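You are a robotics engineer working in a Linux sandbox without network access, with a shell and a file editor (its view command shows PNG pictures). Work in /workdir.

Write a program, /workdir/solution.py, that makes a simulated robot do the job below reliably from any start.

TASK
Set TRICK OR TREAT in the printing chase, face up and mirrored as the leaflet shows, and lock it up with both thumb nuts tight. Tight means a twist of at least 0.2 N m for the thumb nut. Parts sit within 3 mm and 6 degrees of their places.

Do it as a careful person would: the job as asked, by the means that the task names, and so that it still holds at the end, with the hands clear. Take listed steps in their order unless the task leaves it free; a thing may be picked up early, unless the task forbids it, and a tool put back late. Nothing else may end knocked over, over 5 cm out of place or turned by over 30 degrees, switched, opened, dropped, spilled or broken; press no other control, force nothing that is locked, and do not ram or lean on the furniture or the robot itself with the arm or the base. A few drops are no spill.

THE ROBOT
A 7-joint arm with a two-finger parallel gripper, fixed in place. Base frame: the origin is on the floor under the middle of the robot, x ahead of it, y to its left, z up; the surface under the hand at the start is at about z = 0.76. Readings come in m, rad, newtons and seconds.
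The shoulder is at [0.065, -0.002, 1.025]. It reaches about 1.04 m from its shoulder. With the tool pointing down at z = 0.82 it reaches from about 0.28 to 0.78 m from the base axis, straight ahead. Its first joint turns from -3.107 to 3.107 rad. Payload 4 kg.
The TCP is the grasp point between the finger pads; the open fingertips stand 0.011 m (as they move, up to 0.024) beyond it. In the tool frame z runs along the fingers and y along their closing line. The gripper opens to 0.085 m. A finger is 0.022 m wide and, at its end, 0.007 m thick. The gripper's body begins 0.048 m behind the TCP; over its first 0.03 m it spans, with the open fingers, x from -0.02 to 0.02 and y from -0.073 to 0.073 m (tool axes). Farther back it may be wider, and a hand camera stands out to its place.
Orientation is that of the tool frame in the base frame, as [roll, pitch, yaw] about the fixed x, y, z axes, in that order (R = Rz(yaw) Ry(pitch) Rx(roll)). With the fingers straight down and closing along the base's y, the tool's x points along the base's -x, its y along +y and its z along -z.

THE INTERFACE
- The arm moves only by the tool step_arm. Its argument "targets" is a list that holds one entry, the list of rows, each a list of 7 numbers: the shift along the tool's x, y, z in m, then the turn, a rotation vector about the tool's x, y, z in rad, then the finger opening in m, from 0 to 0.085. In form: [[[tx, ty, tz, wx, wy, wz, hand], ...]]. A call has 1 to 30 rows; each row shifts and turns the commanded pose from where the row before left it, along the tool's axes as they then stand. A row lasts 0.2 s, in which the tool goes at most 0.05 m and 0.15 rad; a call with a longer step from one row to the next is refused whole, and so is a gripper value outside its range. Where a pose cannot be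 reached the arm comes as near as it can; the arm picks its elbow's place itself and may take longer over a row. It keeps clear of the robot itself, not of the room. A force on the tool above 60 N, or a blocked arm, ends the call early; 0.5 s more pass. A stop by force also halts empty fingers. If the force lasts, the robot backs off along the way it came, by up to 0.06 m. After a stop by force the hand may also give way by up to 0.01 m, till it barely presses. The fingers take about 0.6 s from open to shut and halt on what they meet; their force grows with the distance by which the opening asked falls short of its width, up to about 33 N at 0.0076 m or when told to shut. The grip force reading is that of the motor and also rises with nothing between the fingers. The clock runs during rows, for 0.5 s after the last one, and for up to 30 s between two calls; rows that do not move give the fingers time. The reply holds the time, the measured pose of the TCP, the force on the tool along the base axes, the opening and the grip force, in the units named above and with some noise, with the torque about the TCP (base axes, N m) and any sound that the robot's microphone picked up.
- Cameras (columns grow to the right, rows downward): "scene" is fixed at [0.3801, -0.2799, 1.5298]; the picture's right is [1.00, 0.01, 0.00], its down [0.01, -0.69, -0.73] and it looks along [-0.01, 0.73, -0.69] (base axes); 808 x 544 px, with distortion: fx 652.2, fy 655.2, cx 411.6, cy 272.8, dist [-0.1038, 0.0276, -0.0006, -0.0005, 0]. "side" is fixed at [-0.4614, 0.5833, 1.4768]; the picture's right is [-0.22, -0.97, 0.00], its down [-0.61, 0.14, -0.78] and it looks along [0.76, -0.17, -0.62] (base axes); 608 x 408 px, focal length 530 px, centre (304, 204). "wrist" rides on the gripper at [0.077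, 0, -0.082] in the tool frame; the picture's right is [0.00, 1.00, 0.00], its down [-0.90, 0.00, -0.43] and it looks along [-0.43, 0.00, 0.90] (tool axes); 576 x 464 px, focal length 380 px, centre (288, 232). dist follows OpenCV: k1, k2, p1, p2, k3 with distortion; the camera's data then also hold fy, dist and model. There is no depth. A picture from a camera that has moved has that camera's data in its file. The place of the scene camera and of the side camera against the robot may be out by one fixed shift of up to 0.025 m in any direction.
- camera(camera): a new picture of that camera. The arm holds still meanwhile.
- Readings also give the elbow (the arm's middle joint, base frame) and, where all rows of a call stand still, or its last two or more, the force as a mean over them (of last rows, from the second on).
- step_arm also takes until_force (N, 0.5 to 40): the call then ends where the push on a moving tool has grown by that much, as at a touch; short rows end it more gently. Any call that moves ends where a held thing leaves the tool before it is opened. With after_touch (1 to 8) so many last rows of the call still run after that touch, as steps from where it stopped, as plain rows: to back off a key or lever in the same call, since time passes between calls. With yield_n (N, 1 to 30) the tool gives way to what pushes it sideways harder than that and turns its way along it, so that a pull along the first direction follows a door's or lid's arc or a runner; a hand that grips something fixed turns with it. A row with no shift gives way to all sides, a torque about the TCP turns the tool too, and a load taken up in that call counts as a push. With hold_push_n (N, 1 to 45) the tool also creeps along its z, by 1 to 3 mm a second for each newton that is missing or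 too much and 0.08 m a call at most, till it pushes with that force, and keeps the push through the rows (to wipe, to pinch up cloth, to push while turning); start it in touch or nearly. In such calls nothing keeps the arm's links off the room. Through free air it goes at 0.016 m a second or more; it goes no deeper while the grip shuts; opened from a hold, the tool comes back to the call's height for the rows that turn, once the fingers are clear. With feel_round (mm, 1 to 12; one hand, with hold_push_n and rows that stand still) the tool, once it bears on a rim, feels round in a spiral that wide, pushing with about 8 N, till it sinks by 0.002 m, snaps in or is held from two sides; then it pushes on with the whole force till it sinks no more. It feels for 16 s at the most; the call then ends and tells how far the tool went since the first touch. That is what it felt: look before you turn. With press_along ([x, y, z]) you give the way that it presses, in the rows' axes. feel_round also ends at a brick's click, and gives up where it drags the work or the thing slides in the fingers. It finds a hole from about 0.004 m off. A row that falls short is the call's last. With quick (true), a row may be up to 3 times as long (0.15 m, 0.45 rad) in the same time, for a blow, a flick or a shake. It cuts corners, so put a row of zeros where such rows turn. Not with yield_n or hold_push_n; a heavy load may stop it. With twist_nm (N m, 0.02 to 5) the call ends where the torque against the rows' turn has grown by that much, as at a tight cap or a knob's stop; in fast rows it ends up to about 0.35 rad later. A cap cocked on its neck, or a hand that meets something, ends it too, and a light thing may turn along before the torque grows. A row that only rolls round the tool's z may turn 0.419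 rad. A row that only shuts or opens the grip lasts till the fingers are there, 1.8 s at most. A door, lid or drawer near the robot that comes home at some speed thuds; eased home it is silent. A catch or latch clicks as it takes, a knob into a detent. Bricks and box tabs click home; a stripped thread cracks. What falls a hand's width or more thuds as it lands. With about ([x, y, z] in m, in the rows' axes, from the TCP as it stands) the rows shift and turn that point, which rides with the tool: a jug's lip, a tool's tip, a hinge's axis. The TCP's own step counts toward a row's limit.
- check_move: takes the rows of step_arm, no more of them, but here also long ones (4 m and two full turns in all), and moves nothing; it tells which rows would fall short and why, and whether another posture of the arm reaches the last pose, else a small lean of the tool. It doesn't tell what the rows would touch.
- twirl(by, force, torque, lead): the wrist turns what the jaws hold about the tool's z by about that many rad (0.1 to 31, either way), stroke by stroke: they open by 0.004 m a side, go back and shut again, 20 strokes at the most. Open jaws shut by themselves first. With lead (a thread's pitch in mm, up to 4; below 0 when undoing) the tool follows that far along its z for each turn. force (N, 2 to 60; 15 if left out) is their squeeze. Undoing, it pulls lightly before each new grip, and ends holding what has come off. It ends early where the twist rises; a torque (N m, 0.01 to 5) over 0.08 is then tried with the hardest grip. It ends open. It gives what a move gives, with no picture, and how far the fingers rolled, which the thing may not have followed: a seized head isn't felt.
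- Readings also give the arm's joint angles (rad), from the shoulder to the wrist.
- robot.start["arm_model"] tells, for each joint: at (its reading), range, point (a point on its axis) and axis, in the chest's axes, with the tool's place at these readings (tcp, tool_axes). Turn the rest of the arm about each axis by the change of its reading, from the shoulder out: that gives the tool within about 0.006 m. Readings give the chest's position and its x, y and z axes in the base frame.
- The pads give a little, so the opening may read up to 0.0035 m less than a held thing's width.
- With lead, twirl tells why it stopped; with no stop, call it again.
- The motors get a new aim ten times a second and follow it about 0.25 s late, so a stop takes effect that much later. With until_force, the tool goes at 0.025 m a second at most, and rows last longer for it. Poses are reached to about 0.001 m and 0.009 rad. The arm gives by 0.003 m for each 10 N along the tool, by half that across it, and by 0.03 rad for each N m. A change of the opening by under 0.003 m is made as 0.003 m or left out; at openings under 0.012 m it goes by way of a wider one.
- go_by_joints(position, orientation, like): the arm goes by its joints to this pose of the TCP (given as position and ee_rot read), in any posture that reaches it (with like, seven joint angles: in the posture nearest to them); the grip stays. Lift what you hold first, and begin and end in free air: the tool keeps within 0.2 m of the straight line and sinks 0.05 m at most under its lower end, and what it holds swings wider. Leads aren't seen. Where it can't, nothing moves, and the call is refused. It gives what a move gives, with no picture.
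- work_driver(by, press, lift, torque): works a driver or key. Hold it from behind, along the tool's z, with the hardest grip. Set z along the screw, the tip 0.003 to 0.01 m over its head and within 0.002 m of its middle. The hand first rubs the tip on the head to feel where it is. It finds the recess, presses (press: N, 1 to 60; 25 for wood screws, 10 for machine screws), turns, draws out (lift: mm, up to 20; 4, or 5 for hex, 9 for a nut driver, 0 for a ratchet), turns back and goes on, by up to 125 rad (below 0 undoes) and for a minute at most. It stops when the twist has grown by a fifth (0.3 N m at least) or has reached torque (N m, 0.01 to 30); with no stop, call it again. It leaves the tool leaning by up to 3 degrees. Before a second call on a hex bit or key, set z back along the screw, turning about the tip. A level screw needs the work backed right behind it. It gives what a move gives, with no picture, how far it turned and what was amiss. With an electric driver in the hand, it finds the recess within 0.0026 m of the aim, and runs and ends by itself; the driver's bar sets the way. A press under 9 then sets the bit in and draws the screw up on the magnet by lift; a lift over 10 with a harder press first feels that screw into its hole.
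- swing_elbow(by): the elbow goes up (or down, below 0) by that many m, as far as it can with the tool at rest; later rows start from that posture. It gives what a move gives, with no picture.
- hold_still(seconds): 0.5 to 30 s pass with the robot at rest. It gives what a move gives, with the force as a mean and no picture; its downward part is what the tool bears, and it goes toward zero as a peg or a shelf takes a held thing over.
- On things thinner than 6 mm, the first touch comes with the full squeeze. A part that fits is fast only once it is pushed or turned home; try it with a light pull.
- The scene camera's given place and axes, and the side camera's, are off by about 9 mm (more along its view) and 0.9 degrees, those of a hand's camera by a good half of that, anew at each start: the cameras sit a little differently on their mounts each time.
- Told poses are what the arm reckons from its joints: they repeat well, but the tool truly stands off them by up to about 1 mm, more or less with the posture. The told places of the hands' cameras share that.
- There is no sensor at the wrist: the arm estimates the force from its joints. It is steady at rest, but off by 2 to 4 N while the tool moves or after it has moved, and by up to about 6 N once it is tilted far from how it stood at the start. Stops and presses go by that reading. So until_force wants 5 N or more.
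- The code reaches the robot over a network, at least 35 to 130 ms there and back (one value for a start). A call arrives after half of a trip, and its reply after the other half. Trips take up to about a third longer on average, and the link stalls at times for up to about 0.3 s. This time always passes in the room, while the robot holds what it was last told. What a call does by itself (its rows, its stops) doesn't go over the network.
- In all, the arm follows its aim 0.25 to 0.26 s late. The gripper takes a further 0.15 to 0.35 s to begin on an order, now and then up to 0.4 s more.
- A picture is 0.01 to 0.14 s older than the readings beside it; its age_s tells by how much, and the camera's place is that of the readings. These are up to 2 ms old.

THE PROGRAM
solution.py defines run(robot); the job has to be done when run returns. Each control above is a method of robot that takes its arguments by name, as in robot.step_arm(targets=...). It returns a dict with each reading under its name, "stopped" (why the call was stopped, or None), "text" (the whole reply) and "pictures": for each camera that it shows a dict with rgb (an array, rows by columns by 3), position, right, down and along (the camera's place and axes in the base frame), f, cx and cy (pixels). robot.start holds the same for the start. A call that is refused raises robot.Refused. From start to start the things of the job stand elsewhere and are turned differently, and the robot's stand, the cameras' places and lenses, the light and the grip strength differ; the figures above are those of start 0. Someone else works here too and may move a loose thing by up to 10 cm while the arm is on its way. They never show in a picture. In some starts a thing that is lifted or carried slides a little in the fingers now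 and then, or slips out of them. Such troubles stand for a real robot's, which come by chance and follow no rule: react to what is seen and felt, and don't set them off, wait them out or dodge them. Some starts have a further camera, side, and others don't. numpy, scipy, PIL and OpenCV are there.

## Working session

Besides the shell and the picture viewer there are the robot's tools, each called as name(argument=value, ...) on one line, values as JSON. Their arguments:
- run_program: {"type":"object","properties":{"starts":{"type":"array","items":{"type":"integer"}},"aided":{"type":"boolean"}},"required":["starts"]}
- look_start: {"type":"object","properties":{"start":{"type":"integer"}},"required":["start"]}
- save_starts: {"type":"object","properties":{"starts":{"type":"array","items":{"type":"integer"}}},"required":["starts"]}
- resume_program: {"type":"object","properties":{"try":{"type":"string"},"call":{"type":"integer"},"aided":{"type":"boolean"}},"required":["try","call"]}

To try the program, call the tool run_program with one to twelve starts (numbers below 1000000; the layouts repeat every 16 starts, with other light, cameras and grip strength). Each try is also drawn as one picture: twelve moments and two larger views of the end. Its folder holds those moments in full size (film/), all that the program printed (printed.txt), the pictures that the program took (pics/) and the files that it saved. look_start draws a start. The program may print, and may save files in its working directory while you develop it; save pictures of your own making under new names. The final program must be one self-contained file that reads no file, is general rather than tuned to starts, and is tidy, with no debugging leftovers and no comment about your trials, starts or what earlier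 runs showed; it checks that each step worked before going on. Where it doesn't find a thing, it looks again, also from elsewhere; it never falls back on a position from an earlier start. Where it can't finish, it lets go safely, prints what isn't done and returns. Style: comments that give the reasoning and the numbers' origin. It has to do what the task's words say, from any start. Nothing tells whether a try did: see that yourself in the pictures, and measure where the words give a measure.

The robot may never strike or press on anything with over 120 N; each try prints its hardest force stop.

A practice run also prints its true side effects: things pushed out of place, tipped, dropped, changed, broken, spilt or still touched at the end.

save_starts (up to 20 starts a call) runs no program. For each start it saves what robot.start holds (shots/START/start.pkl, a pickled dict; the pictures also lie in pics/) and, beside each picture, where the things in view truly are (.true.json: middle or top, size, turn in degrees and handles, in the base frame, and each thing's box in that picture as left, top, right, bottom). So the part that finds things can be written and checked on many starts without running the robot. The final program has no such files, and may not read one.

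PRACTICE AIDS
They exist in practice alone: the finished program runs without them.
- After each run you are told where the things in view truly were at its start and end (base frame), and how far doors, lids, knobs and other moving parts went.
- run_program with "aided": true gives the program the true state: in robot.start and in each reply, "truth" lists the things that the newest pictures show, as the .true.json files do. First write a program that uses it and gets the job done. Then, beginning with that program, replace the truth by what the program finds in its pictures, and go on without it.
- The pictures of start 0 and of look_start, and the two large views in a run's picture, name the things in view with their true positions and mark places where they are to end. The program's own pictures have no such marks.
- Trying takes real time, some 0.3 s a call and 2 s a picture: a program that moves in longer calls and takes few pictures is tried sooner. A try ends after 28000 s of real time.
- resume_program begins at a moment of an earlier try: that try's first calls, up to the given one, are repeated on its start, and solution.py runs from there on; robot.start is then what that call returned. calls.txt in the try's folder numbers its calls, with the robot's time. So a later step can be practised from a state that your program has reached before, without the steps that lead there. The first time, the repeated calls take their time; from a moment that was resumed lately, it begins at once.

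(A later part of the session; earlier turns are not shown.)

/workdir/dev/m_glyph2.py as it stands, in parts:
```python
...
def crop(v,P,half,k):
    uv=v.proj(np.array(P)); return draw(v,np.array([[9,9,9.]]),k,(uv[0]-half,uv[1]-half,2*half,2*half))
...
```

run_program(starts=[31006,42012,53017,64026,75030,86036,97047,108051,119069,130080,141089,152101], aided=false)

```text
start 31006: the program ran to its end; ended at 1904 s after 772 calls; force stops 0; side effects: none; picture: runs/036_start31006/film.png
truly, at the start (base frame, m): spacing bar middle [0.628, 0.204, 0.772], turned 17.0 degrees; spacing bar middle [0.425, 0.301, 0.773], turned -40.0 degrees; wood letter block middle [0.37, 0.366, 0.778], turned 66.0 degrees; wood letter block middle [0.12, 0.75, 0.778], turned -77.0 degrees; wood letter block middle [0.404, 0.658, 0.775], turned -49.0 degrees; wood letter block middle [0.533, 0.375, 0.778], turned 10.0 degrees; wood letter block middle [0.224, 0.844, 0.774], turned -154.0 degrees; pumpkin block middle [0.621, 0.357, 0.778], turned -70.0 degrees; wood letter block middle [0.171, 0.665, 0.778], turned -96.0 degrees; wood letter block middle [0.686, 0.349, 0.778], turned -20.0 degrees; bat block middle [0.246, 0.539, 0.778], turned 156.0 degrees; wood letter block middle [0.286, 0.735, 0.778], turned -5.0 degrees; wood letter block middle [0.562, 0.512, 0.773], turned -146.0 degrees; wood letter block middle [0.713, 0.268, 0.772], turned 75.0 degrees; wood letter block middle [0.109, 0.648, 0.778], turned 67.0 degrees; wood letter block middle [0.438, 0.405, 0.778], turned 151.0 degrees
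truly, at the end (base frame, m): spacing bar middle [0.36, 0.491, 0.78], turned -45.0 degrees; spacing bar middle [0.393, 0.525, 0.78], turned 135.0 degrees; wood letter block middle [0.382, 0.568, 0.788], turned -45.0 degrees; wood letter block middle [0.397, 0.553, 0.788], turned -45.0 degrees; wood letter block middle [0.409, 0.541, 0.788], turned 135.0 degrees; wood letter block middle [0.355, 0.462, 0.788], turned -45.0 degrees; wood letter block middle [0.37, 0.447, 0.788], turned -45.0 degrees; pumpkin block middle [0.35, 0.535, 0.788], turned -45.0 degrees; wood letter block middle [0.366, 0.518, 0.788], turned -45.0 degrees; wood letter block middle [0.382, 0.502, 0.788], turned 135.0 degrees; bat block middle [0.401, 0.484, 0.788], turned -45.0 degrees; wood letter block middle [0.314, 0.503, 0.788], turned -45.0 degrees; wood letter block middle [0.329, 0.489, 0.788], turned -45.0 degrees; wood letter block middle [0.342, 0.475, 0.788], turned -45.0 degrees; wood letter block middle [0.422, 0.528, 0.788], turned -45.0 degrees; wood letter block middle [0.437, 0.513, 0.788], turned -44.0 degrees
Trying again: the lock isn't lying as it was.
The forme is set and locked up.

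start 42012: the program ran to its end; ended at 1869 s after 790 calls; force stops 0; side effects: none; picture: runs/036_start42012/film.png
truly, at the start (base frame, m): spacing bar middle [0.467, -0.056, 0.773], turned -63.0 degrees; spacing bar middle [0.597, -0.121, 0.773], turned 48.0 degrees; wood letter block middle [0.652, 0.263, 0.775], turned 74.0 degrees; wood letter block middle [0.452, 0.399, 0.778], turned -131.0 degrees; wood letter block middle [0.478, 0.339, 0.778], turned -93.0 degrees; wood letter block middle [0.584, 0.041, 0.778], turned 75.0 degrees; wood letter block middle [0.51, 0.294, 0.778], turned 22.0 degrees; pumpkin block middle [0.45, 0.068, 0.778], turned -167.0 degrees; wood letter block middle [0.405, 0.502, 0.777], turned -76.0 degrees; wood letter block middle [0.628, -0.244, 0.772], turned -90.0 degrees; bat block middle [0.656, 0.391, 0.775], turned -83.0 degrees; wood letter block middle [0.626, 0.501, 0.778], turned -100.0 degrees; wood letter block middle [0.541, 0.41, 0.778], turned -155.0 degrees; wood letter block middle [0.412, -0.151, 0.778], turned -142.0 degrees; wood letter block middle [0.553, 0.586, 0.772], turned 93.0 degrees; wood letter block middle [0.663, -0.042, 0.77], turned 167.0 degrees
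truly, at the end (base frame, m): spacing bar middle [0.549, 0.193, 0.78], turned 90.0 degrees; spacing bar middle [0.502, 0.194, 0.78], turned -90.0 degrees; wood letter block middle [0.572, 0.232, 0.788], turned -90.0 degrees; wood letter block middle [0.572, 0.21, 0.788], turned -90.0 degrees; wood letter block middle [0.572, 0.193, 0.788], turned -89.0 degrees; wood letter block middle [0.572, 0.175, 0.788], turned -89.0 degrees; wood letter block middle [0.572, 0.154, 0.788], turned -90.0 degrees; pumpkin block middle [0.525, 0.231, 0.788], turned -90.0 degrees; wood letter block middle [0.478, 0.175, 0.788], turned -91.0 degrees; wood letter block middle [0.526, 0.185, 0.788], turned 90.0 degrees; bat block middle [0.526, 0.159, 0.788], turned -90.0 degrees; wood letter block middle [0.479, 0.234, 0.788], turned -90.0 degrees; wood letter block middle [0.478, 0.213, 0.788], turned -90.0 degrees; wood letter block middle [0.478, 0.195, 0.788], turned -90.0 degrees; wood letter block middle [0.526, 0.208, 0.788], turned -90.0 degrees; wood letter block middle [0.479, 0.154, 0.788], turned -91.0 degrees
Trying again: the fingers shut to 6 mm, not 16.
Trying again: the nut has slid too far in the fingers.
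The forme is set and locked up.

start 53017: the program ran to its end; ended at 2118 s after 952 calls; force stops 0; side effects: none; picture: runs/036_start53017/film.png
truly, at the start (base frame, m): spacing bar middle [0.655, 0.248, 0.773], turned -155.0 degrees; spacing bar middle [0.642, 0.362, 0.772], turned -161.0 degrees; wood letter block middle [0.044, 0.68, 0.778], turned 133.0 degrees; wood letter block middle [0.392, 0.617, 0.769], turned -156.0 degrees; wood letter block middle [0.147, 0.611, 0.778], turned -140.0 degrees; wood letter block middle [0.477, 0.319, 0.778], turned 94.0 degrees; wood letter block middle [0.187, 0.722, 0.778], turned -177.0 degrees; pumpkin block middle [0.554, 0.219, 0.778], turned -160.0 degrees; wood letter block middle [0.258, 0.73, 0.776], turned 153.0 degrees; wood letter block middle [0.539, 0.459, 0.775], turned -169.0 degrees; bat block middle [0.162, 0.829, 0.772], turned 76.0 degrees; wood letter block middle [0.239, 0.413, 0.778], turned 107.0 degrees; wood letter block middle [0.476, 0.487, 0.778], turned -139.0 degrees; wood letter block middle [0.575, 0.115, 0.772], turned 63.0 degrees; wood letter block middle [0.169, 0.547, 0.778], turned -150.0 degrees; wood letter block middle [0.482, 0.207, 0.778], turned 62.0 degrees
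truly, at the end (base frame, m): spacing bar middle [0.356, 0.491, 0.78], turned -45.0 degrees; spacing bar middle [0.323, 0.458, 0.78], turned -45.0 degrees; wood letter block middle [0.345, 0.534, 0.788], turned -45.0 degrees; wood letter block middle [0.361, 0.519, 0.788], turned -45.0 degrees; wood letter block middle [0.372, 0.507, 0.788], turned -45.0 degrees; wood letter block middle [0.329, 0.484, 0.788], turned -45.0 degrees; wood letter block middle [0.334, 0.413, 0.788], turned -45.0 degrees; pumpkin block middle [0.313, 0.5, 0.788], turned -45.0 degrees; wood letter block middle [0.318, 0.428, 0.788], turned -45.0 degrees; wood letter block middle [0.345, 0.468, 0.788], turned -45.0 degrees; bat block middle [0.363, 0.449, 0.788], turned -45.0 degrees; wood letter block middle [0.278, 0.469, 0.788], turned -45.0 degrees; wood letter block middle [0.292, 0.454, 0.788], turned -45.0 degrees; wood letter block middle [0.305, 0.441, 0.788], turned -45.0 degrees; wood letter block middle [0.385, 0.494, 0.788], turned -45.0 degrees; wood letter block middle [0.4, 0.479, 0.788], turned -45.0 degrees
Trying again: the part slipped out of the fingers.
The forme is set and locked up.

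start 64026: the program ran to its end; ended at 2560 s after 1097 calls; force stops 0; side effects: none; picture: runs/036_start64026/film.png
truly, at the start (base frame, m): spacing bar middle [0.391, 0.311, 0.773], turned 28.0 degrees; spacing bar middle [0.532, 0.352, 0.773], turned -58.0 degrees; wood letter block middle [0.265, 0.376, 0.776], turned 125.0 degrees; wood letter block middle [0.203, 0.566, 0.778], turned 11.0 degrees; wood letter block middle [0.215, 0.677, 0.778], turned 113.0 degrees; wood letter block middle [0.635, 0.367, 0.772], turned -170.0 degrees; wood letter block middle [0.424, 0.593, 0.77], turned -134.0 degrees; pumpkin block middle [0.595, 0.214, 0.772], turned 42.0 degrees; wood letter block middle [0.042, 0.804, 0.772], turned -10.0 degrees; wood letter block middle [0.496, 0.436, 0.778], turned -68.0 degrees; bat block middle [0.229, 0.756, 0.776], turned -84.0 degrees; wood letter block middle [0.187, 0.467, 0.778], turned 113.0 degrees; wood letter block middle [0.098, 0.648, 0.778], turned -104.0 degrees; wood letter block middle [0.505, 0.312, 0.778], turned -110.0 degrees; wood letter block middle [0.043, 0.634, 0.778], turned 126.0 degrees; wood letter block middle [0.456, 0.212, 0.778], turned 56.0 degrees
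truly, at the end (base frame, m): spacing bar middle [0.288, 0.492, 0.78], turned -45.0 degrees; spacing bar middle [0.321, 0.526, 0.78], turned 135.0 degrees; wood letter block middle [0.311, 0.569, 0.788], turned -45.0 degrees; wood letter block middle [0.326, 0.554, 0.788], turned -45.0 degrees; wood letter block middle [0.338, 0.542, 0.788], turned 135.0 degrees; wood letter block middle [0.294, 0.519, 0.788], turned -45.0 degrees; wood letter block middle [0.299, 0.449, 0.788], turned -45.0 degrees; pumpkin block middle [0.278, 0.536, 0.788], turned -45.0 degrees; wood letter block middle [0.284, 0.463, 0.788], turned -45.0 degrees; wood letter block middle [0.31, 0.503, 0.788], turned 135.0 degrees; bat block middle [0.329, 0.485, 0.788], turned -45.0 degrees; wood letter block middle [0.365, 0.514, 0.788], turned -45.0 degrees; wood letter block middle [0.258, 0.49, 0.788], turned -45.0 degrees; wood letter block middle [0.27, 0.477, 0.788], turned -45.0 degrees; wood letter block middle [0.35, 0.529, 0.788], turned -45.0 degrees; wood letter block middle [0.243, 0.504, 0.788], turned -45.0 degrees
Trying again: the part slipped out of the fingers.
Trying again: the part slipped out of the fingers.
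Trying again: the part slipped out of the fingers.
The forme is set and locked up.

start 75030: the program ran to its end; ended at 1648 s after 707 calls; force stops 0; side effects: none; picture: runs/036_start75030/film.png
truly, at the start (base frame, m): spacing bar middle [0.498, 0.201, 0.773], turned 48.0 degrees; spacing bar middle [0.591, 0.41, 0.772], turned 34.0 degrees; wood letter block middle [0.178, 0.646, 0.778], turned 176.0 degrees; wood letter block middle [0.15, 0.567, 0.778], turned -149.0 degrees; wood letter block middle [0.296, 0.632, 0.778], turned -40.0 degrees; wood letter block middle [0.476, 0.252, 0.778], turned -46.0 degrees; wood letter block middle [0.01, 0.666, 0.778], turned -170.0 degrees; pumpkin block middle [0.367, 0.303, 0.778], turned 165.0 degrees; wood letter block middle [0.23, 0.588, 0.778], turned 49.0 degrees; wood letter block middle [0.216, 0.429, 0.777], turned 99.0 degrees; bat block middle [0.412, 0.578, 0.776], turned 23.0 degrees; wood letter block middle [0.036, 0.779, 0.77], turned -51.0 degrees; wood letter block middle [0.22, 0.696, 0.778], turned -32.0 degrees; wood letter block middle [0.655, 0.33, 0.776], turned -95.0 degrees; wood letter block middle [0.131, 0.661, 0.778], turned -52.0 degrees; wood letter block middle [0.467, 0.401, 0.778], turned 122.0 degrees
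truly, at the end (base frame, m): spacing bar middle [0.321, 0.525, 0.78], turned 135.0 degrees; spacing bar middle [0.288, 0.492, 0.78], turned 135.0 degrees; wood letter block middle [0.31, 0.569, 0.788], turned -45.0 degrees; wood letter block middle [0.326, 0.553, 0.788], turned -45.0 degrees; wood letter block middle [0.337, 0.542, 0.788], turned -45.0 degrees; wood letter block middle [0.35, 0.529, 0.788], turned -45.0 degrees; wood letter block middle [0.365, 0.514, 0.788], turned -45.0 degrees; pumpkin block middle [0.278, 0.535, 0.788], turned -45.0 degrees; wood letter block middle [0.283, 0.463, 0.788], turned -45.0 degrees; wood letter block middle [0.31, 0.503, 0.788], turned -45.0 degrees; bat block middle [0.329, 0.484, 0.788], turned -45.0 degrees; wood letter block middle [0.299, 0.448, 0.788], turned -45.0 degrees; wood letter block middle [0.257, 0.49, 0.788], turned -45.0 degrees; wood letter block middle [0.27, 0.477, 0.788], turned -45.0 degrees; wood letter block middle [0.294, 0.519, 0.788], turned -45.0 degrees; wood letter block middle [0.243, 0.504, 0.788], turned -45.0 degrees
Trying again: the R isn't lying as it was.
The forme is set and locked up.

start 86036: the program ran to its end; ended at 1892 s after 786 calls; force stops 0; side effects: none; picture: runs/036_start86036/film.png
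truly, at the start (base frame, m): spacing bar middle [0.689, -0.063, 0.773], turned -180.0 degrees; spacing bar middle [0.806, 0.048, 0.773], turned 101.0 degrees; wood letter block middle [0.261, 0.388, 0.778], turned 137.0 degrees; wood letter block middle [0.532, 0.321, 0.778], turned -67.0 degrees; wood letter block middle [0.34, 0.557, 0.772], turned 105.0 degrees; wood letter block middle [0.906, 0.007, 0.776], turned 141.0 degrees; wood letter block middle [0.367, 0.274, 0.778], turned 67.0 degrees; pumpkin block middle [0.689, 0.056, 0.778], turned 73.0 degrees; wood letter block middle [0.482, 0.418, 0.778], turned -140.0 degrees; wood letter block middle [0.761, -0.033, 0.778], turned 9.0 degrees; bat block middle [0.687, 0.224, 0.777], turned -114.0 degrees; wood letter block middle [0.394, 0.487, 0.778], turned -157.0 degrees; wood letter block middle [0.601, 0.313, 0.776], turned -28.0 degrees; wood letter block middle [0.823, -0.102, 0.775], turned 23.0 degrees; wood letter block middle [0.219, 0.413, 0.772], turned -33.0 degrees; wood letter block middle [0.482, 0.271, 0.778], turned 170.0 degrees
truly, at the end (base frame, m): spacing bar middle [0.569, 0.207, 0.78], turned 135.0 degrees; spacing bar middle [0.535, 0.175, 0.78], turned 135.0 degrees; wood letter block middle [0.558, 0.251, 0.788], turned -45.0 degrees; wood letter block middle [0.573, 0.236, 0.788], turned -45.0 degrees; wood letter block middle [0.585, 0.224, 0.788], turned 135.0 degrees; wood letter block middle [0.531, 0.145, 0.788], turned -45.0 degrees; wood letter block middle [0.613, 0.196, 0.788], turned -45.0 degrees; pumpkin block middle [0.526, 0.218, 0.788], turned -45.0 degrees; wood letter block middle [0.542, 0.201, 0.788], turned -45.0 degrees; wood letter block middle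 [0.558, 0.185, 0.788], turned 135.0 degrees; bat block middle [0.577, 0.167, 0.788], turned -45.0 degrees; wood letter block middle [0.546, 0.13, 0.788], turned -45.0 degrees; wood letter block middle [0.505, 0.172, 0.788], turned -45.0 degrees; wood letter block middle [0.518, 0.159, 0.788], turned -45.0 degrees; wood letter block middle [0.598, 0.211, 0.788], turned -45.0 degrees; wood letter block middle [0.49, 0.186, 0.788], turned -45.0 degrees
The forme is set and locked up.

start 97047: the program ran to its end; ended at 1828 s after 791 calls; force stops 0; side effects: none; picture: runs/036_start97047/film.png
truly, at the start (base frame, m): spacing bar middle [0.722, 0.2, 0.767], turned -45.0 degrees; spacing bar middle [0.521, 0.062, 0.773], turned 140.0 degrees; wood letter block middle [0.234, 0.443, 0.772], turned -68.0 degrees; wood letter block middle [0.26, 0.345, 0.778], turned -172.0 degrees; wood letter block middle [0.341, 0.529, 0.772], turned -93.0 degrees; wood letter block middle [0.694, -0.096, 0.778], turned -157.0 degrees; wood letter block middle [0.38, 0.272, 0.778], turned -145.0 degrees; pumpkin block middle [0.665, 0.256, 0.775], turned -2.0 degrees; wood letter block middle [0.434, 0.464, 0.778], turned -169.0 degrees; wood letter block middle [0.767, -0.074, 0.778], turned 143.0 degrees; bat block middle [0.458, 0.116, 0.777], turned -59.0 degrees; wood letter block middle [0.348, 0.342, 0.778], turned 161.0 degrees; wood letter block middle [0.412, 0.397, 0.778], turned 28.0 degrees; wood letter block middle [0.689, 0.067, 0.778], turned 136.0 degrees; wood letter block middle [0.402, 0.198, 0.778], turned 111.0 degrees; wood letter block middle [0.803, 0.125, 0.772], turned -135.0 degrees
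truly, at the end (base frame, m): spacing bar middle [0.535, 0.174, 0.78], turned 134.0 degrees; spacing bar middle [0.568, 0.207, 0.78], turned -46.0 degrees; wood letter block middle [0.558, 0.25, 0.788], turned -46.0 degrees; wood letter block middle [0.573, 0.235, 0.788], turned -45.0 degrees; wood letter block middle [0.585, 0.223, 0.788], turned -45.0 degrees; wood letter block middle [0.542, 0.2, 0.788], turned -46.0 degrees; wood letter block middle [0.612, 0.195, 0.788], turned -45.0 degrees; pumpkin block middle [0.525, 0.217, 0.788], turned -46.0 degrees; wood letter block middle [0.597, 0.21, 0.788], turned -45.0 degrees; wood letter block middle [0.558, 0.184, 0.788], turned -46.0 degrees; bat block middle [0.576, 0.166, 0.788], turned -46.0 degrees; wood letter block middle [0.49, 0.186, 0.788], turned -45.0 degrees; wood letter block middle [0.505, 0.172, 0.788], turned -45.0 degrees; wood letter block middle [0.518, 0.158, 0.788], turned -45.0 degrees; wood letter block middle [0.531, 0.145, 0.788], turned -46.0 degrees; wood letter block middle [0.546, 0.13, 0.788], turned -46.0 degrees
Trying again: the A isn't lying as it was.
The forme is set and locked up.

start 108051: the program ran to its end; ended at 1734 s after 727 calls; force stops 0; side effects: none; picture: runs/036_start108051/film.png
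truly, at the start (base frame, m): spacing bar middle [0.622, 0.111, 0.771], turned -179.0 degrees; spacing bar middle [0.533, 0.339, 0.773], turned -52.0 degrees; wood letter block middle [0.117, 0.659, 0.778], turned -58.0 degrees; wood letter block middle [0.211, 0.674, 0.778], turned -153.0 degrees; wood letter block middle [0.331, 0.559, 0.778], turned 142.0 degrees; wood letter block middle [0.543, 0.079, 0.778], turned -22.0 degrees; wood letter block middle [0.096, 0.723, 0.772], turned -80.0 degrees; pumpkin block middle [0.484, 0.1, 0.778], turned -27.0 degrees; wood letter block middle [0.156, 0.417, 0.777], turned -66.0 degrees; wood letter block middle [0.495, 0.417, 0.777], turned 118.0 degrees; bat block middle [0.255, 0.598, 0.778], turned -101.0 degrees; wood letter block middle [0.298, 0.3, 0.778], turned -38.0 degrees; wood letter block middle [0.259, 0.511, 0.778], turned 92.0 degrees; wood letter block middle [0.394, 0.173, 0.772], turned -135.0 degrees; wood letter block middle [0.341, 0.252, 0.778], turned -14.0 degrees; wood letter block middle [0.499, 0.255, 0.778], turned -114.0 degrees
truly, at the end (base frame, m): spacing bar middle [0.324, 0.386, 0.78], turned -45.0 degrees; spacing bar middle [0.357, 0.419, 0.78], turned 135.0 degrees; wood letter block middle [0.347, 0.462, 0.788], turned -45.0 degrees; wood letter block middle [0.362, 0.447, 0.788], turned -45.0 degrees; wood letter block middle [0.373, 0.435, 0.788], turned -45.0 degrees; wood letter block middle [0.386, 0.422, 0.788], turned -45.0 degrees; wood letter block middle [0.401, 0.407, 0.788], turned -45.0 degrees; pumpkin block middle [0.314, 0.429, 0.788], turned -45.0 degrees; wood letter block middle [0.32, 0.357, 0.788], turned -45.0 degrees; wood letter block middle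 [0.346, 0.396, 0.788], turned 135.0 degrees; bat block middle [0.365, 0.378, 0.788], turned -45.0 degrees; wood letter block middle [0.334, 0.342, 0.788], turned -45.0 degrees; wood letter block middle [0.293, 0.383, 0.788], turned -45.0 degrees; wood letter block middle [0.306, 0.37, 0.788], turned -45.0 degrees; wood letter block middle [0.33, 0.412, 0.788], turned -45.0 degrees; wood letter block middle [0.278, 0.398, 0.788], turned -45.0 degrees
Trying again: the part slipped out of the fingers.
Trying again: the bar isn't lying as it was.
The forme is set and locked up.

start 119069: the program ran to its end; ended at 1722 s after 727 calls; force stops 0; side effects: none; picture: runs/036_start119069/film.png
truly, at the start (base frame, m): spacing bar middle [0.588, 0.146, 0.772], turned 122.0 degrees; spacing bar middle [0.685, 0.271, 0.773], turned -9.0 degrees; wood letter block middle [0.261, 0.555, 0.778], turned 95.0 degrees; wood letter block middle [0.466, 0.494, 0.778], turned 72.0 degrees; wood letter block middle [0.309, 0.663, 0.778], turned 37.0 degrees; wood letter block middle [0.515, 0.45, 0.778], turned -43.0 degrees; wood letter block middle [0.455, 0.558, 0.77], turned 49.0 degrees; pumpkin block middle [0.482, 0.348, 0.778], turned -3.0 degrees; wood letter block middle [0.148, 0.587, 0.778], turned -12.0 degrees; wood letter block middle [0.441, 0.276, 0.778], turned 27.0 degrees; bat block middle [0.309, 0.6, 0.778], turned -45.0 degrees; wood letter block middle [0.156, 0.831, 0.772], turned -176.0 degrees; wood letter block middle [0.212, 0.446, 0.778], turned -120.0 degrees; wood letter block middle [0.581, 0.415, 0.772], turned -108.0 degrees; wood letter block middle [0.073, 0.602, 0.778], turned 8.0 degrees; wood letter block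 middle [0.412, 0.571, 0.776], turned 143.0 degrees
truly, at the end (base frame, m): spacing bar middle [0.356, 0.49, 0.78], turned -45.0 degrees; spacing bar middle [0.323, 0.457, 0.78], turned 135.0 degrees; wood letter block middle [0.346, 0.534, 0.788], turned -45.0 degrees; wood letter block middle [0.361, 0.518, 0.788], turned -45.0 degrees; wood letter block middle [0.373, 0.507, 0.788], turned 135.0 degrees; wood letter block middle [0.319, 0.428, 0.788], turned -45.0 degrees; wood letter block middle [0.334, 0.413, 0.788], turned -45.0 degrees; pumpkin block middle [0.313, 0.5, 0.788], turned -45.0 degrees; wood letter block middle [0.385, 0.494, 0.788], turned -45.0 degrees; wood letter block middle [0.345, 0.467, 0.788], turned -45.0 degrees; bat block middle [0.364, 0.449, 0.788], turned -45.0 degrees; wood letter block middle [0.4, 0.479, 0.788], turned -45.0 degrees; wood letter block middle [0.293, 0.455, 0.788], turned -45.0 degrees; wood letter block middle [0.305, 0.441, 0.788], turned -45.0 degrees; wood letter block middle [0.33, 0.483, 0.788], turned -45.0 degrees; wood letter block middle [0.278, 0.469, 0.788], turned -45.0 degrees
Trying again: the part slipped out of the fingers.
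The forme is set and locked up.

start 130080: the program ran to its end; ended at 1340 s after 549 calls; force stops 0; side effects: none; picture: runs/036_start130080/film.png
truly, at the start (base frame, m): spacing bar middle [0.571, 0.183, 0.773], turned 46.0 degrees; spacing bar middle [0.669, 0.326, 0.772], turned 88.0 degrees; wood letter block middle [0.421, 0.57, 0.775], turned -168.0 degrees; wood letter block middle [0.146, 0.544, 0.778], turned -103.0 degrees; wood letter block middle [0.232, 0.574, 0.778], turned 101.0 degrees; wood letter block middle [0.51, 0.377, 0.778], turned 65.0 degrees; wood letter block middle [0.293, 0.371, 0.778], turned -144.0 degrees; pumpkin block middle [0.523, 0.224, 0.778], turned 164.0 degrees; wood letter block middle [0.088, 0.554, 0.776], turned 128.0 degrees; wood letter block middle [0.223, 0.511, 0.778], turned 50.0 degrees; bat block middle [0.498, 0.469, 0.778], turned 62.0 degrees; wood letter block middle [0.074, 0.758, 0.772], turned -63.0 degrees; wood letter block middle [0.273, 0.673, 0.778], turned -8.0 degrees; wood letter block middle [0.607, 0.256, 0.778], turned 21.0 degrees; wood letter block middle [0.2, 0.444, 0.777], turned -72.0 degrees; wood letter block middle [0.556, 0.352, 0.778], turned 143.0 degrees
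truly, at the end (base frame, m): spacing bar middle [0.323, 0.457, 0.78], turned 135.0 degrees; spacing bar middle [0.357, 0.49, 0.78], turned 135.0 degrees; wood letter block middle [0.346, 0.534, 0.788], turned -45.0 degrees; wood letter block middle [0.361, 0.518, 0.788], turned -45.0 degrees; wood letter block middle [0.373, 0.507, 0.788], turned 135.0 degrees; wood letter block middle [0.385, 0.494, 0.788], turned -45.0 degrees; wood letter block middle [0.334, 0.412, 0.788], turned -45.0 degrees; pumpkin block middle [0.313, 0.5, 0.788], turned -45.0 degrees; wood letter block middle [0.32, 0.428, 0.788], turned -46.0 degrees; wood letter block middle [0.346, 0.468, 0.788], turned -45.0 degrees; bat block middle [0.364, 0.449, 0.788], turned -45.0 degrees; wood letter block middle [0.4, 0.479, 0.788], turned -45.0 degrees; wood letter block middle [0.293, 0.454, 0.788], turned -45.0 degrees; wood letter block middle [0.306, 0.441, 0.788], turned -45.0 degrees; wood letter block middle [0.33, 0.484, 0.788], turned -45.0 degrees; wood letter block middle [0.278, 0.469, 0.788], turned -45.0 degrees
The forme is set and locked up.

start 141089: the program ran to its end; ended at 1723 s after 712 calls; force stops 0; side effects: none; picture: runs/036_start141089/film.png
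truly, at the start (base frame, m): spacing bar middle [0.443, 0.328, 0.773], turned 27.0 degrees; spacing bar middle [0.523, 0.199, 0.773], turned 143.0 degrees; wood letter block middle [0.221, 0.551, 0.778], turned 58.0 degrees; wood letter block middle [0.325, 0.734, 0.776], turned -78.0 degrees; wood letter block middle [0.372, 0.351, 0.778], turned -117.0 degrees; wood letter block middle [0.524, 0.377, 0.778], turned 153.0 degrees; wood letter block middle [0.478, 0.436, 0.778], turned 95.0 degrees; pumpkin block middle [0.639, 0.37, 0.778], turned 98.0 degrees; wood letter block middle [0.158, 0.687, 0.778], turned 42.0 degrees; wood letter block middle [0.297, 0.61, 0.778], turned -65.0 degrees; bat block middle [0.463, 0.589, 0.777], turned -22.0 degrees; wood letter block middle [0.267, 0.48, 0.778], turned 40.0 degrees; wood letter block middle [0.257, 0.716, 0.778], turned -19.0 degrees; wood letter block middle [0.717, 0.229, 0.772], turned -90.0 degrees; wood letter block middle [0.158, 0.821, 0.772], turned -56.0 degrees; wood letter block middle [0.393, 0.636, 0.778], turned -52.0 degrees
truly, at the end (base frame, m): spacing bar middle [0.36, 0.493, 0.78], turned -45.0 degrees; spacing bar middle [0.392, 0.527, 0.78], turned -45.0 degrees; wood letter block middle [0.382, 0.57, 0.788], turned -45.0 degrees; wood letter block middle [0.397, 0.555, 0.788], turned -45.0 degrees; wood letter block middle [0.409, 0.543, 0.788], turned 135.0 degrees; wood letter block middle [0.366, 0.52, 0.788], turned -45.0 degrees; wood letter block middle [0.315, 0.505, 0.788], turned -45.0 degrees; pumpkin block middle [0.35, 0.537, 0.788], turned -45.0 degrees; wood letter block middle [0.422, 0.53, 0.788], turned -45.0 degrees; wood letter block middle [0.382, 0.504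, 0.788], turned 135.0 degrees; bat block middle [0.401, 0.486, 0.788], turned -45.0 degrees; wood letter block middle [0.437, 0.515, 0.788], turned -45.0 degrees; wood letter block middle [0.329, 0.49, 0.788], turned -45.0 degrees; wood letter block middle [0.342, 0.478, 0.788], turned -45.0 degrees; wood letter block middle [0.356, 0.464, 0.788], turned -45.0 degrees; wood letter block middle [0.371, 0.449, 0.788], turned -45.0 degrees
Trying again: the bar isn't lying as it was.
The forme is set and locked up.

start 152101: the program ran to its end; ended at 1681 s after 706 calls; force stops 0; side effects: none; picture: runs/036_start152101/film.png
truly, at the start (base frame, m): spacing bar middle [0.62, -0.346, 0.773], turned -94.0 degrees; spacing bar middle [0.688, -0.326, 0.773], turned -58.0 degrees; wood letter block middle [0.517, 0.148, 0.778], turned 160.0 degrees; wood letter block middle [0.61, 0.234, 0.778], turned -91.0 degrees; wood letter block middle [0.455, 0.078, 0.776], turned -131.0 degrees; wood letter block middle [0.534, -0.432, 0.772], turned -50.0 degrees; wood letter block middle [0.697, 0.126, 0.776], turned -73.0 degrees; pumpkin block middle [0.623, -0.232, 0.778], turned 63.0 degrees; wood letter block middle [0.506, 0.094, 0.778], turned 106.0 degrees; wood letter block middle [0.544, -0.378, 0.778], turned -162.0 degrees; bat block middle [0.526, 0.403, 0.772], turned -6.0 degrees; wood letter block middle [0.679, 0.326, 0.778], turned -80.0 degrees; wood letter block middle [0.709, 0.286, 0.772], turned 69.0 degrees; wood letter block middle [0.633, -0.115, 0.778], turned 103.0 degrees; wood letter block middle [0.701, 0.399, 0.772], turned 148.0 degrees; wood letter block middle [0.481, -0.12, 0.778], turned -74.0 degrees
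truly, at the end (base frame, m): spacing bar middle [0.599, -0.006, 0.78], turned -91.0 degrees; spacing bar middle [0.552, -0.005, 0.78], turned 89.0 degrees; wood letter block middle [0.622, 0.032, 0.788], turned -91.0 degrees; wood letter block middle [0.622, 0.01, 0.788], turned -91.0 degrees; wood letter block middle [0.622, -0.006, 0.788], turned -91.0 degrees; wood letter block middle [0.575, 0.008, 0.788], turned -91.0 degrees; wood letter block middle [0.527, -0.045, 0.788], turned -91.0 degrees; pumpkin block middle [0.576, 0.032, 0.788], turned -91.0 degrees; wood letter block middle [0.622, -0.024, 0.788], turned -91.0 degrees; wood letter block middle [0.575, -0.014, 0.788], turned 89.0 degrees; bat block middle [0.575, -0.04, 0.788], turned -91.0 degrees; wood letter block middle [0.529, 0.035, 0.788], turned -91.0 degrees; wood letter block middle [0.528, 0.014, 0.788], turned -91.0 degrees; wood letter block middle [0.528, -0.004, 0.788], turned -91.0 degrees; wood letter block middle [0.528, -0.023, 0.788], turned -91.0 degrees; wood letter block middle [0.622, -0.045, 0.788], turned -91.0 degrees
Trying again: the R isn't lying as it was.
The forme is set and locked up.
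```

```bash
cd /workdir && cat > dev/ends.py <<'E'
import sys,glob,os
from PIL import Image,ImageDraw
rs=sorted(glob.glob(f'runs/{sys.argv[1]}_start*'),key=lambda r:int(r.split('start')[1]))
W,H=432,348
im=Image.new('RGB',(W*4,H*((len(rs)+3)//4)))
for k,r in enumerate(rs):
    fs=sorted(glob.glob(r+'/pics/*wrist.png'),key=lambda f:int(os.path.basename(f).split('_')[0]))
    p=Image.open(fs[-3]).convert('RGB').crop((72,30,504,378)); ImageDraw.Draw(p).text((4,4),r.split('start')[1],fill=(0,255,0)); im.paste(p,(W*(k%4),H*(k//4)))
if os.path.exists('view/a.png'): os.remove('view/a.png')
im.save('view/a.png')
E
python3 dev/ends.py 036; grep twirl runs/036_start130080/calls.txt; grep -h "stop twirl" runs/035_start*/log.txt | cut -c1-150 | sed 's/\[.*//' | sort | uniq -c | sort -rn | head -8; grep -h "  snug" runs/035_start*/log.txt | cut -c1-120 | sort | uniq -c | sort -rn | head -5
```

```text
495 876.4 s twirl
497 937.0 s twirl
499 996.9 s twirl
501 1048.2 s twirl
502 1059.8 s twirl
529 1114.0 s twirl
531 1175.2 s twirl
533 1235.9 s twirl
535 1297.5 s twirl
536 1309.6 s twirl
     39    stop twirl the twist at the wrist rose to the torque asked for 
     10   snug 0.017 the twist at the wrist rose to the torque asked for
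      9   snug 0.506 None
      2   snug 0.279 the twist at the wrist rose to the torque asked for
      2   snug 0.035 the twist at the wrist rose to the torque asked for
      1   snug 0.175 the twist at the wrist rose to the torque asked for
```

View /workdir/view/a.png

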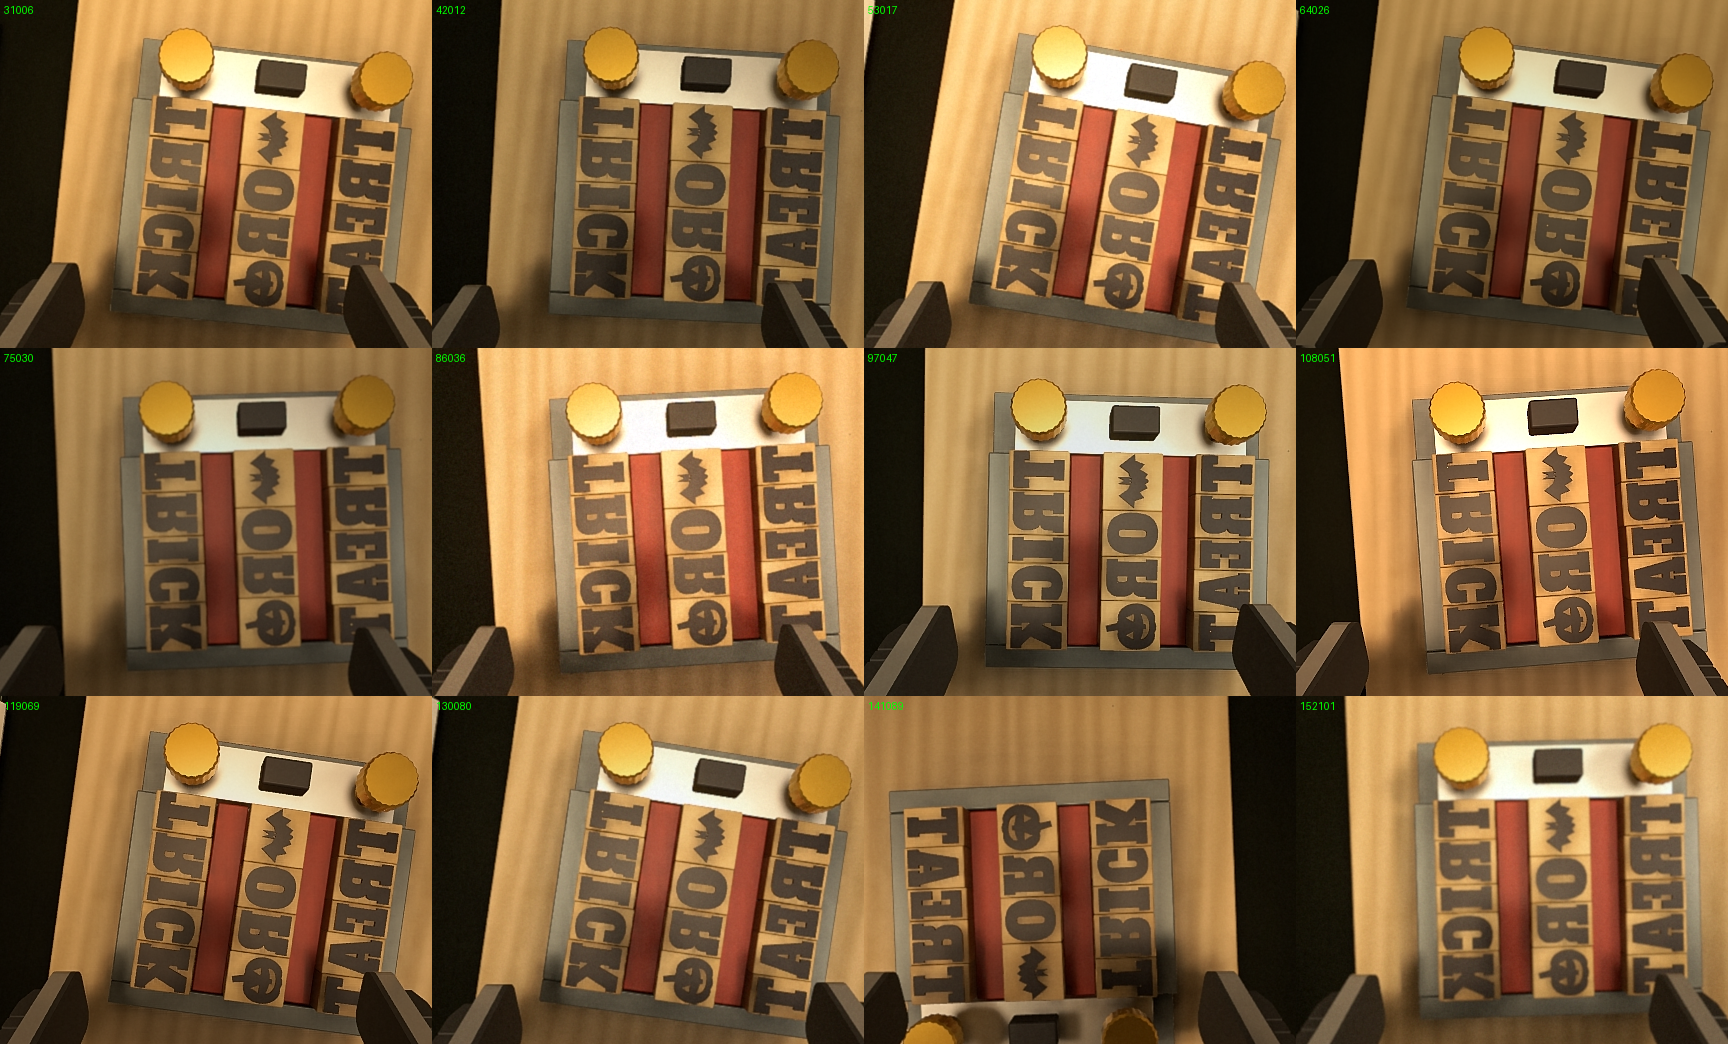

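```bash
cd /workdir && for r in runs/035_start* runs/034_start*; do echo -n "${r:5}: "; grep -B2 "  snug" $r/log.txt | grep "twirl #\|snug" | awk '/twirl #/{printf "%s@%s ", $3,$4} /snug/{printf "+%s%s | ", $2, ($3=="None"?"(no stop)":"")}'; echo; done; ls dev | tr '\n' ' '
```

```text
035_start1325: 0.3@37.93 +0.279 | 0.3@37.65 +0.017 | 
035_start1421: 0.3@37.8 +0.017 | 0.3@37.91 +0.175 | 
035_start1514: 0.3@37.61 +0.017 | 0.3@37.79 +0.017 | 
035_start1605: 0.3@37.53 +0.017 | 0.3@39.32 +0.035 | 
035_start1696: 0.3@38.17 +0.017 | 0.3@37.96 +0.035 | 
035_start1793: 0.3@38.08 +0.506(no stop) | 0.3@38.17 +0.506(no stop) | 
035_start1890: 0.3@37.79 +0.017 | 0.3@38.05 +0.017 | 
035_start1992: 0.3@38.14 +0.506(no stop) | 0.3@38.31 +0.506(no stop) | 
035_start2091: 0.3@38.19 +0.506(no stop) | 0.3@38.22 +0.506(no stop) | 
035_start2191: 0.3@37.98 +0.279 | 0.3@37.68 +0.506(no stop) | 
035_start2292: 0.3@38.83 +0.506(no stop) | 0.3@37.79 +0.506(no stop) | 
035_start2398: 0.3@37.79 +0.017 | 0.3@37.98 +0.017 | 
034_start1027: 0.3@37.63 +0.017 | 0.3@37.86 +0.017 | 
034_start110: 0.3@37.46 +0.035 | 0.3@38.21 +0.017 | 
034_start1134: 0.3@38.15 +0.017 | 0.3@37.79 +0.017 | 
034_start1245: 0.3@37.47 +0.279 | 0.3@37.96 +0.279 | 
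034_start206: 0.3@38.07 +0.017 | 0.3@37.98 +0.017 | 
034_start301: 0.3@37.65 +0.017 | 0.3@37.96 +0.017 | 
034_start412: 0.26@42.01 +0.506(no stop) | 0.3@37.68 +0.506(no stop) | 
034_start521: 0.3@37.61 +0.017 | 0.3@37.96 +0.017 | 
034_start618: 0.3@37.6 +0.506(no stop) | 0.3@37.98 +0.506(no stop) | 
034_start710: 0.3@38.07 +0.017 | 0.3@37.79 +0.506(no stop) | 
034_start820: 0.3@37.75 +0.017 | 0.3@37.42 +0.035 | 
034_start935: 0.3@37.86 +0.017 | 0.3@37.91 +0.017 | 
at.py base0.py base1.py chase_fit.npy chase_fit11.npy chase_fit14.npy chase_fitb11.npy chase_fitb14.npy collect.py dbg.py ends.py geo.py glyphs.pkl kept.py m_chase.py m_chase2.py m_data.py m_drop.py m_fing.py m_glyph.py m_glyph0.py m_glyph2.py m_parts.py m_res.py m_tip.py m_told.py main1.py main2.py meas.py mont.py off.py polys.pkl rep.py same.py slid.py strip.py sub.py t_ag.py t_b2.py t_board.py t_c2.py t_cal.py t_cand.py t_cand2.py t_close.py t_col.py t_d1.py t_d2.py t_dbg.py t_f1.py t_hand.py t_id.py t_id2.py t_knurl.py t_lab.py t_lr.py t_neg.py t_nut.py t_pk.py t_plan.py t_prof.py t_rank.py t_sc.py t_sc2.py t_sc3.py t_scene.py t_show.py t_st.py t_ter.py t_v.py t_way.py tip.py x_kept.py x_samp.py 
```

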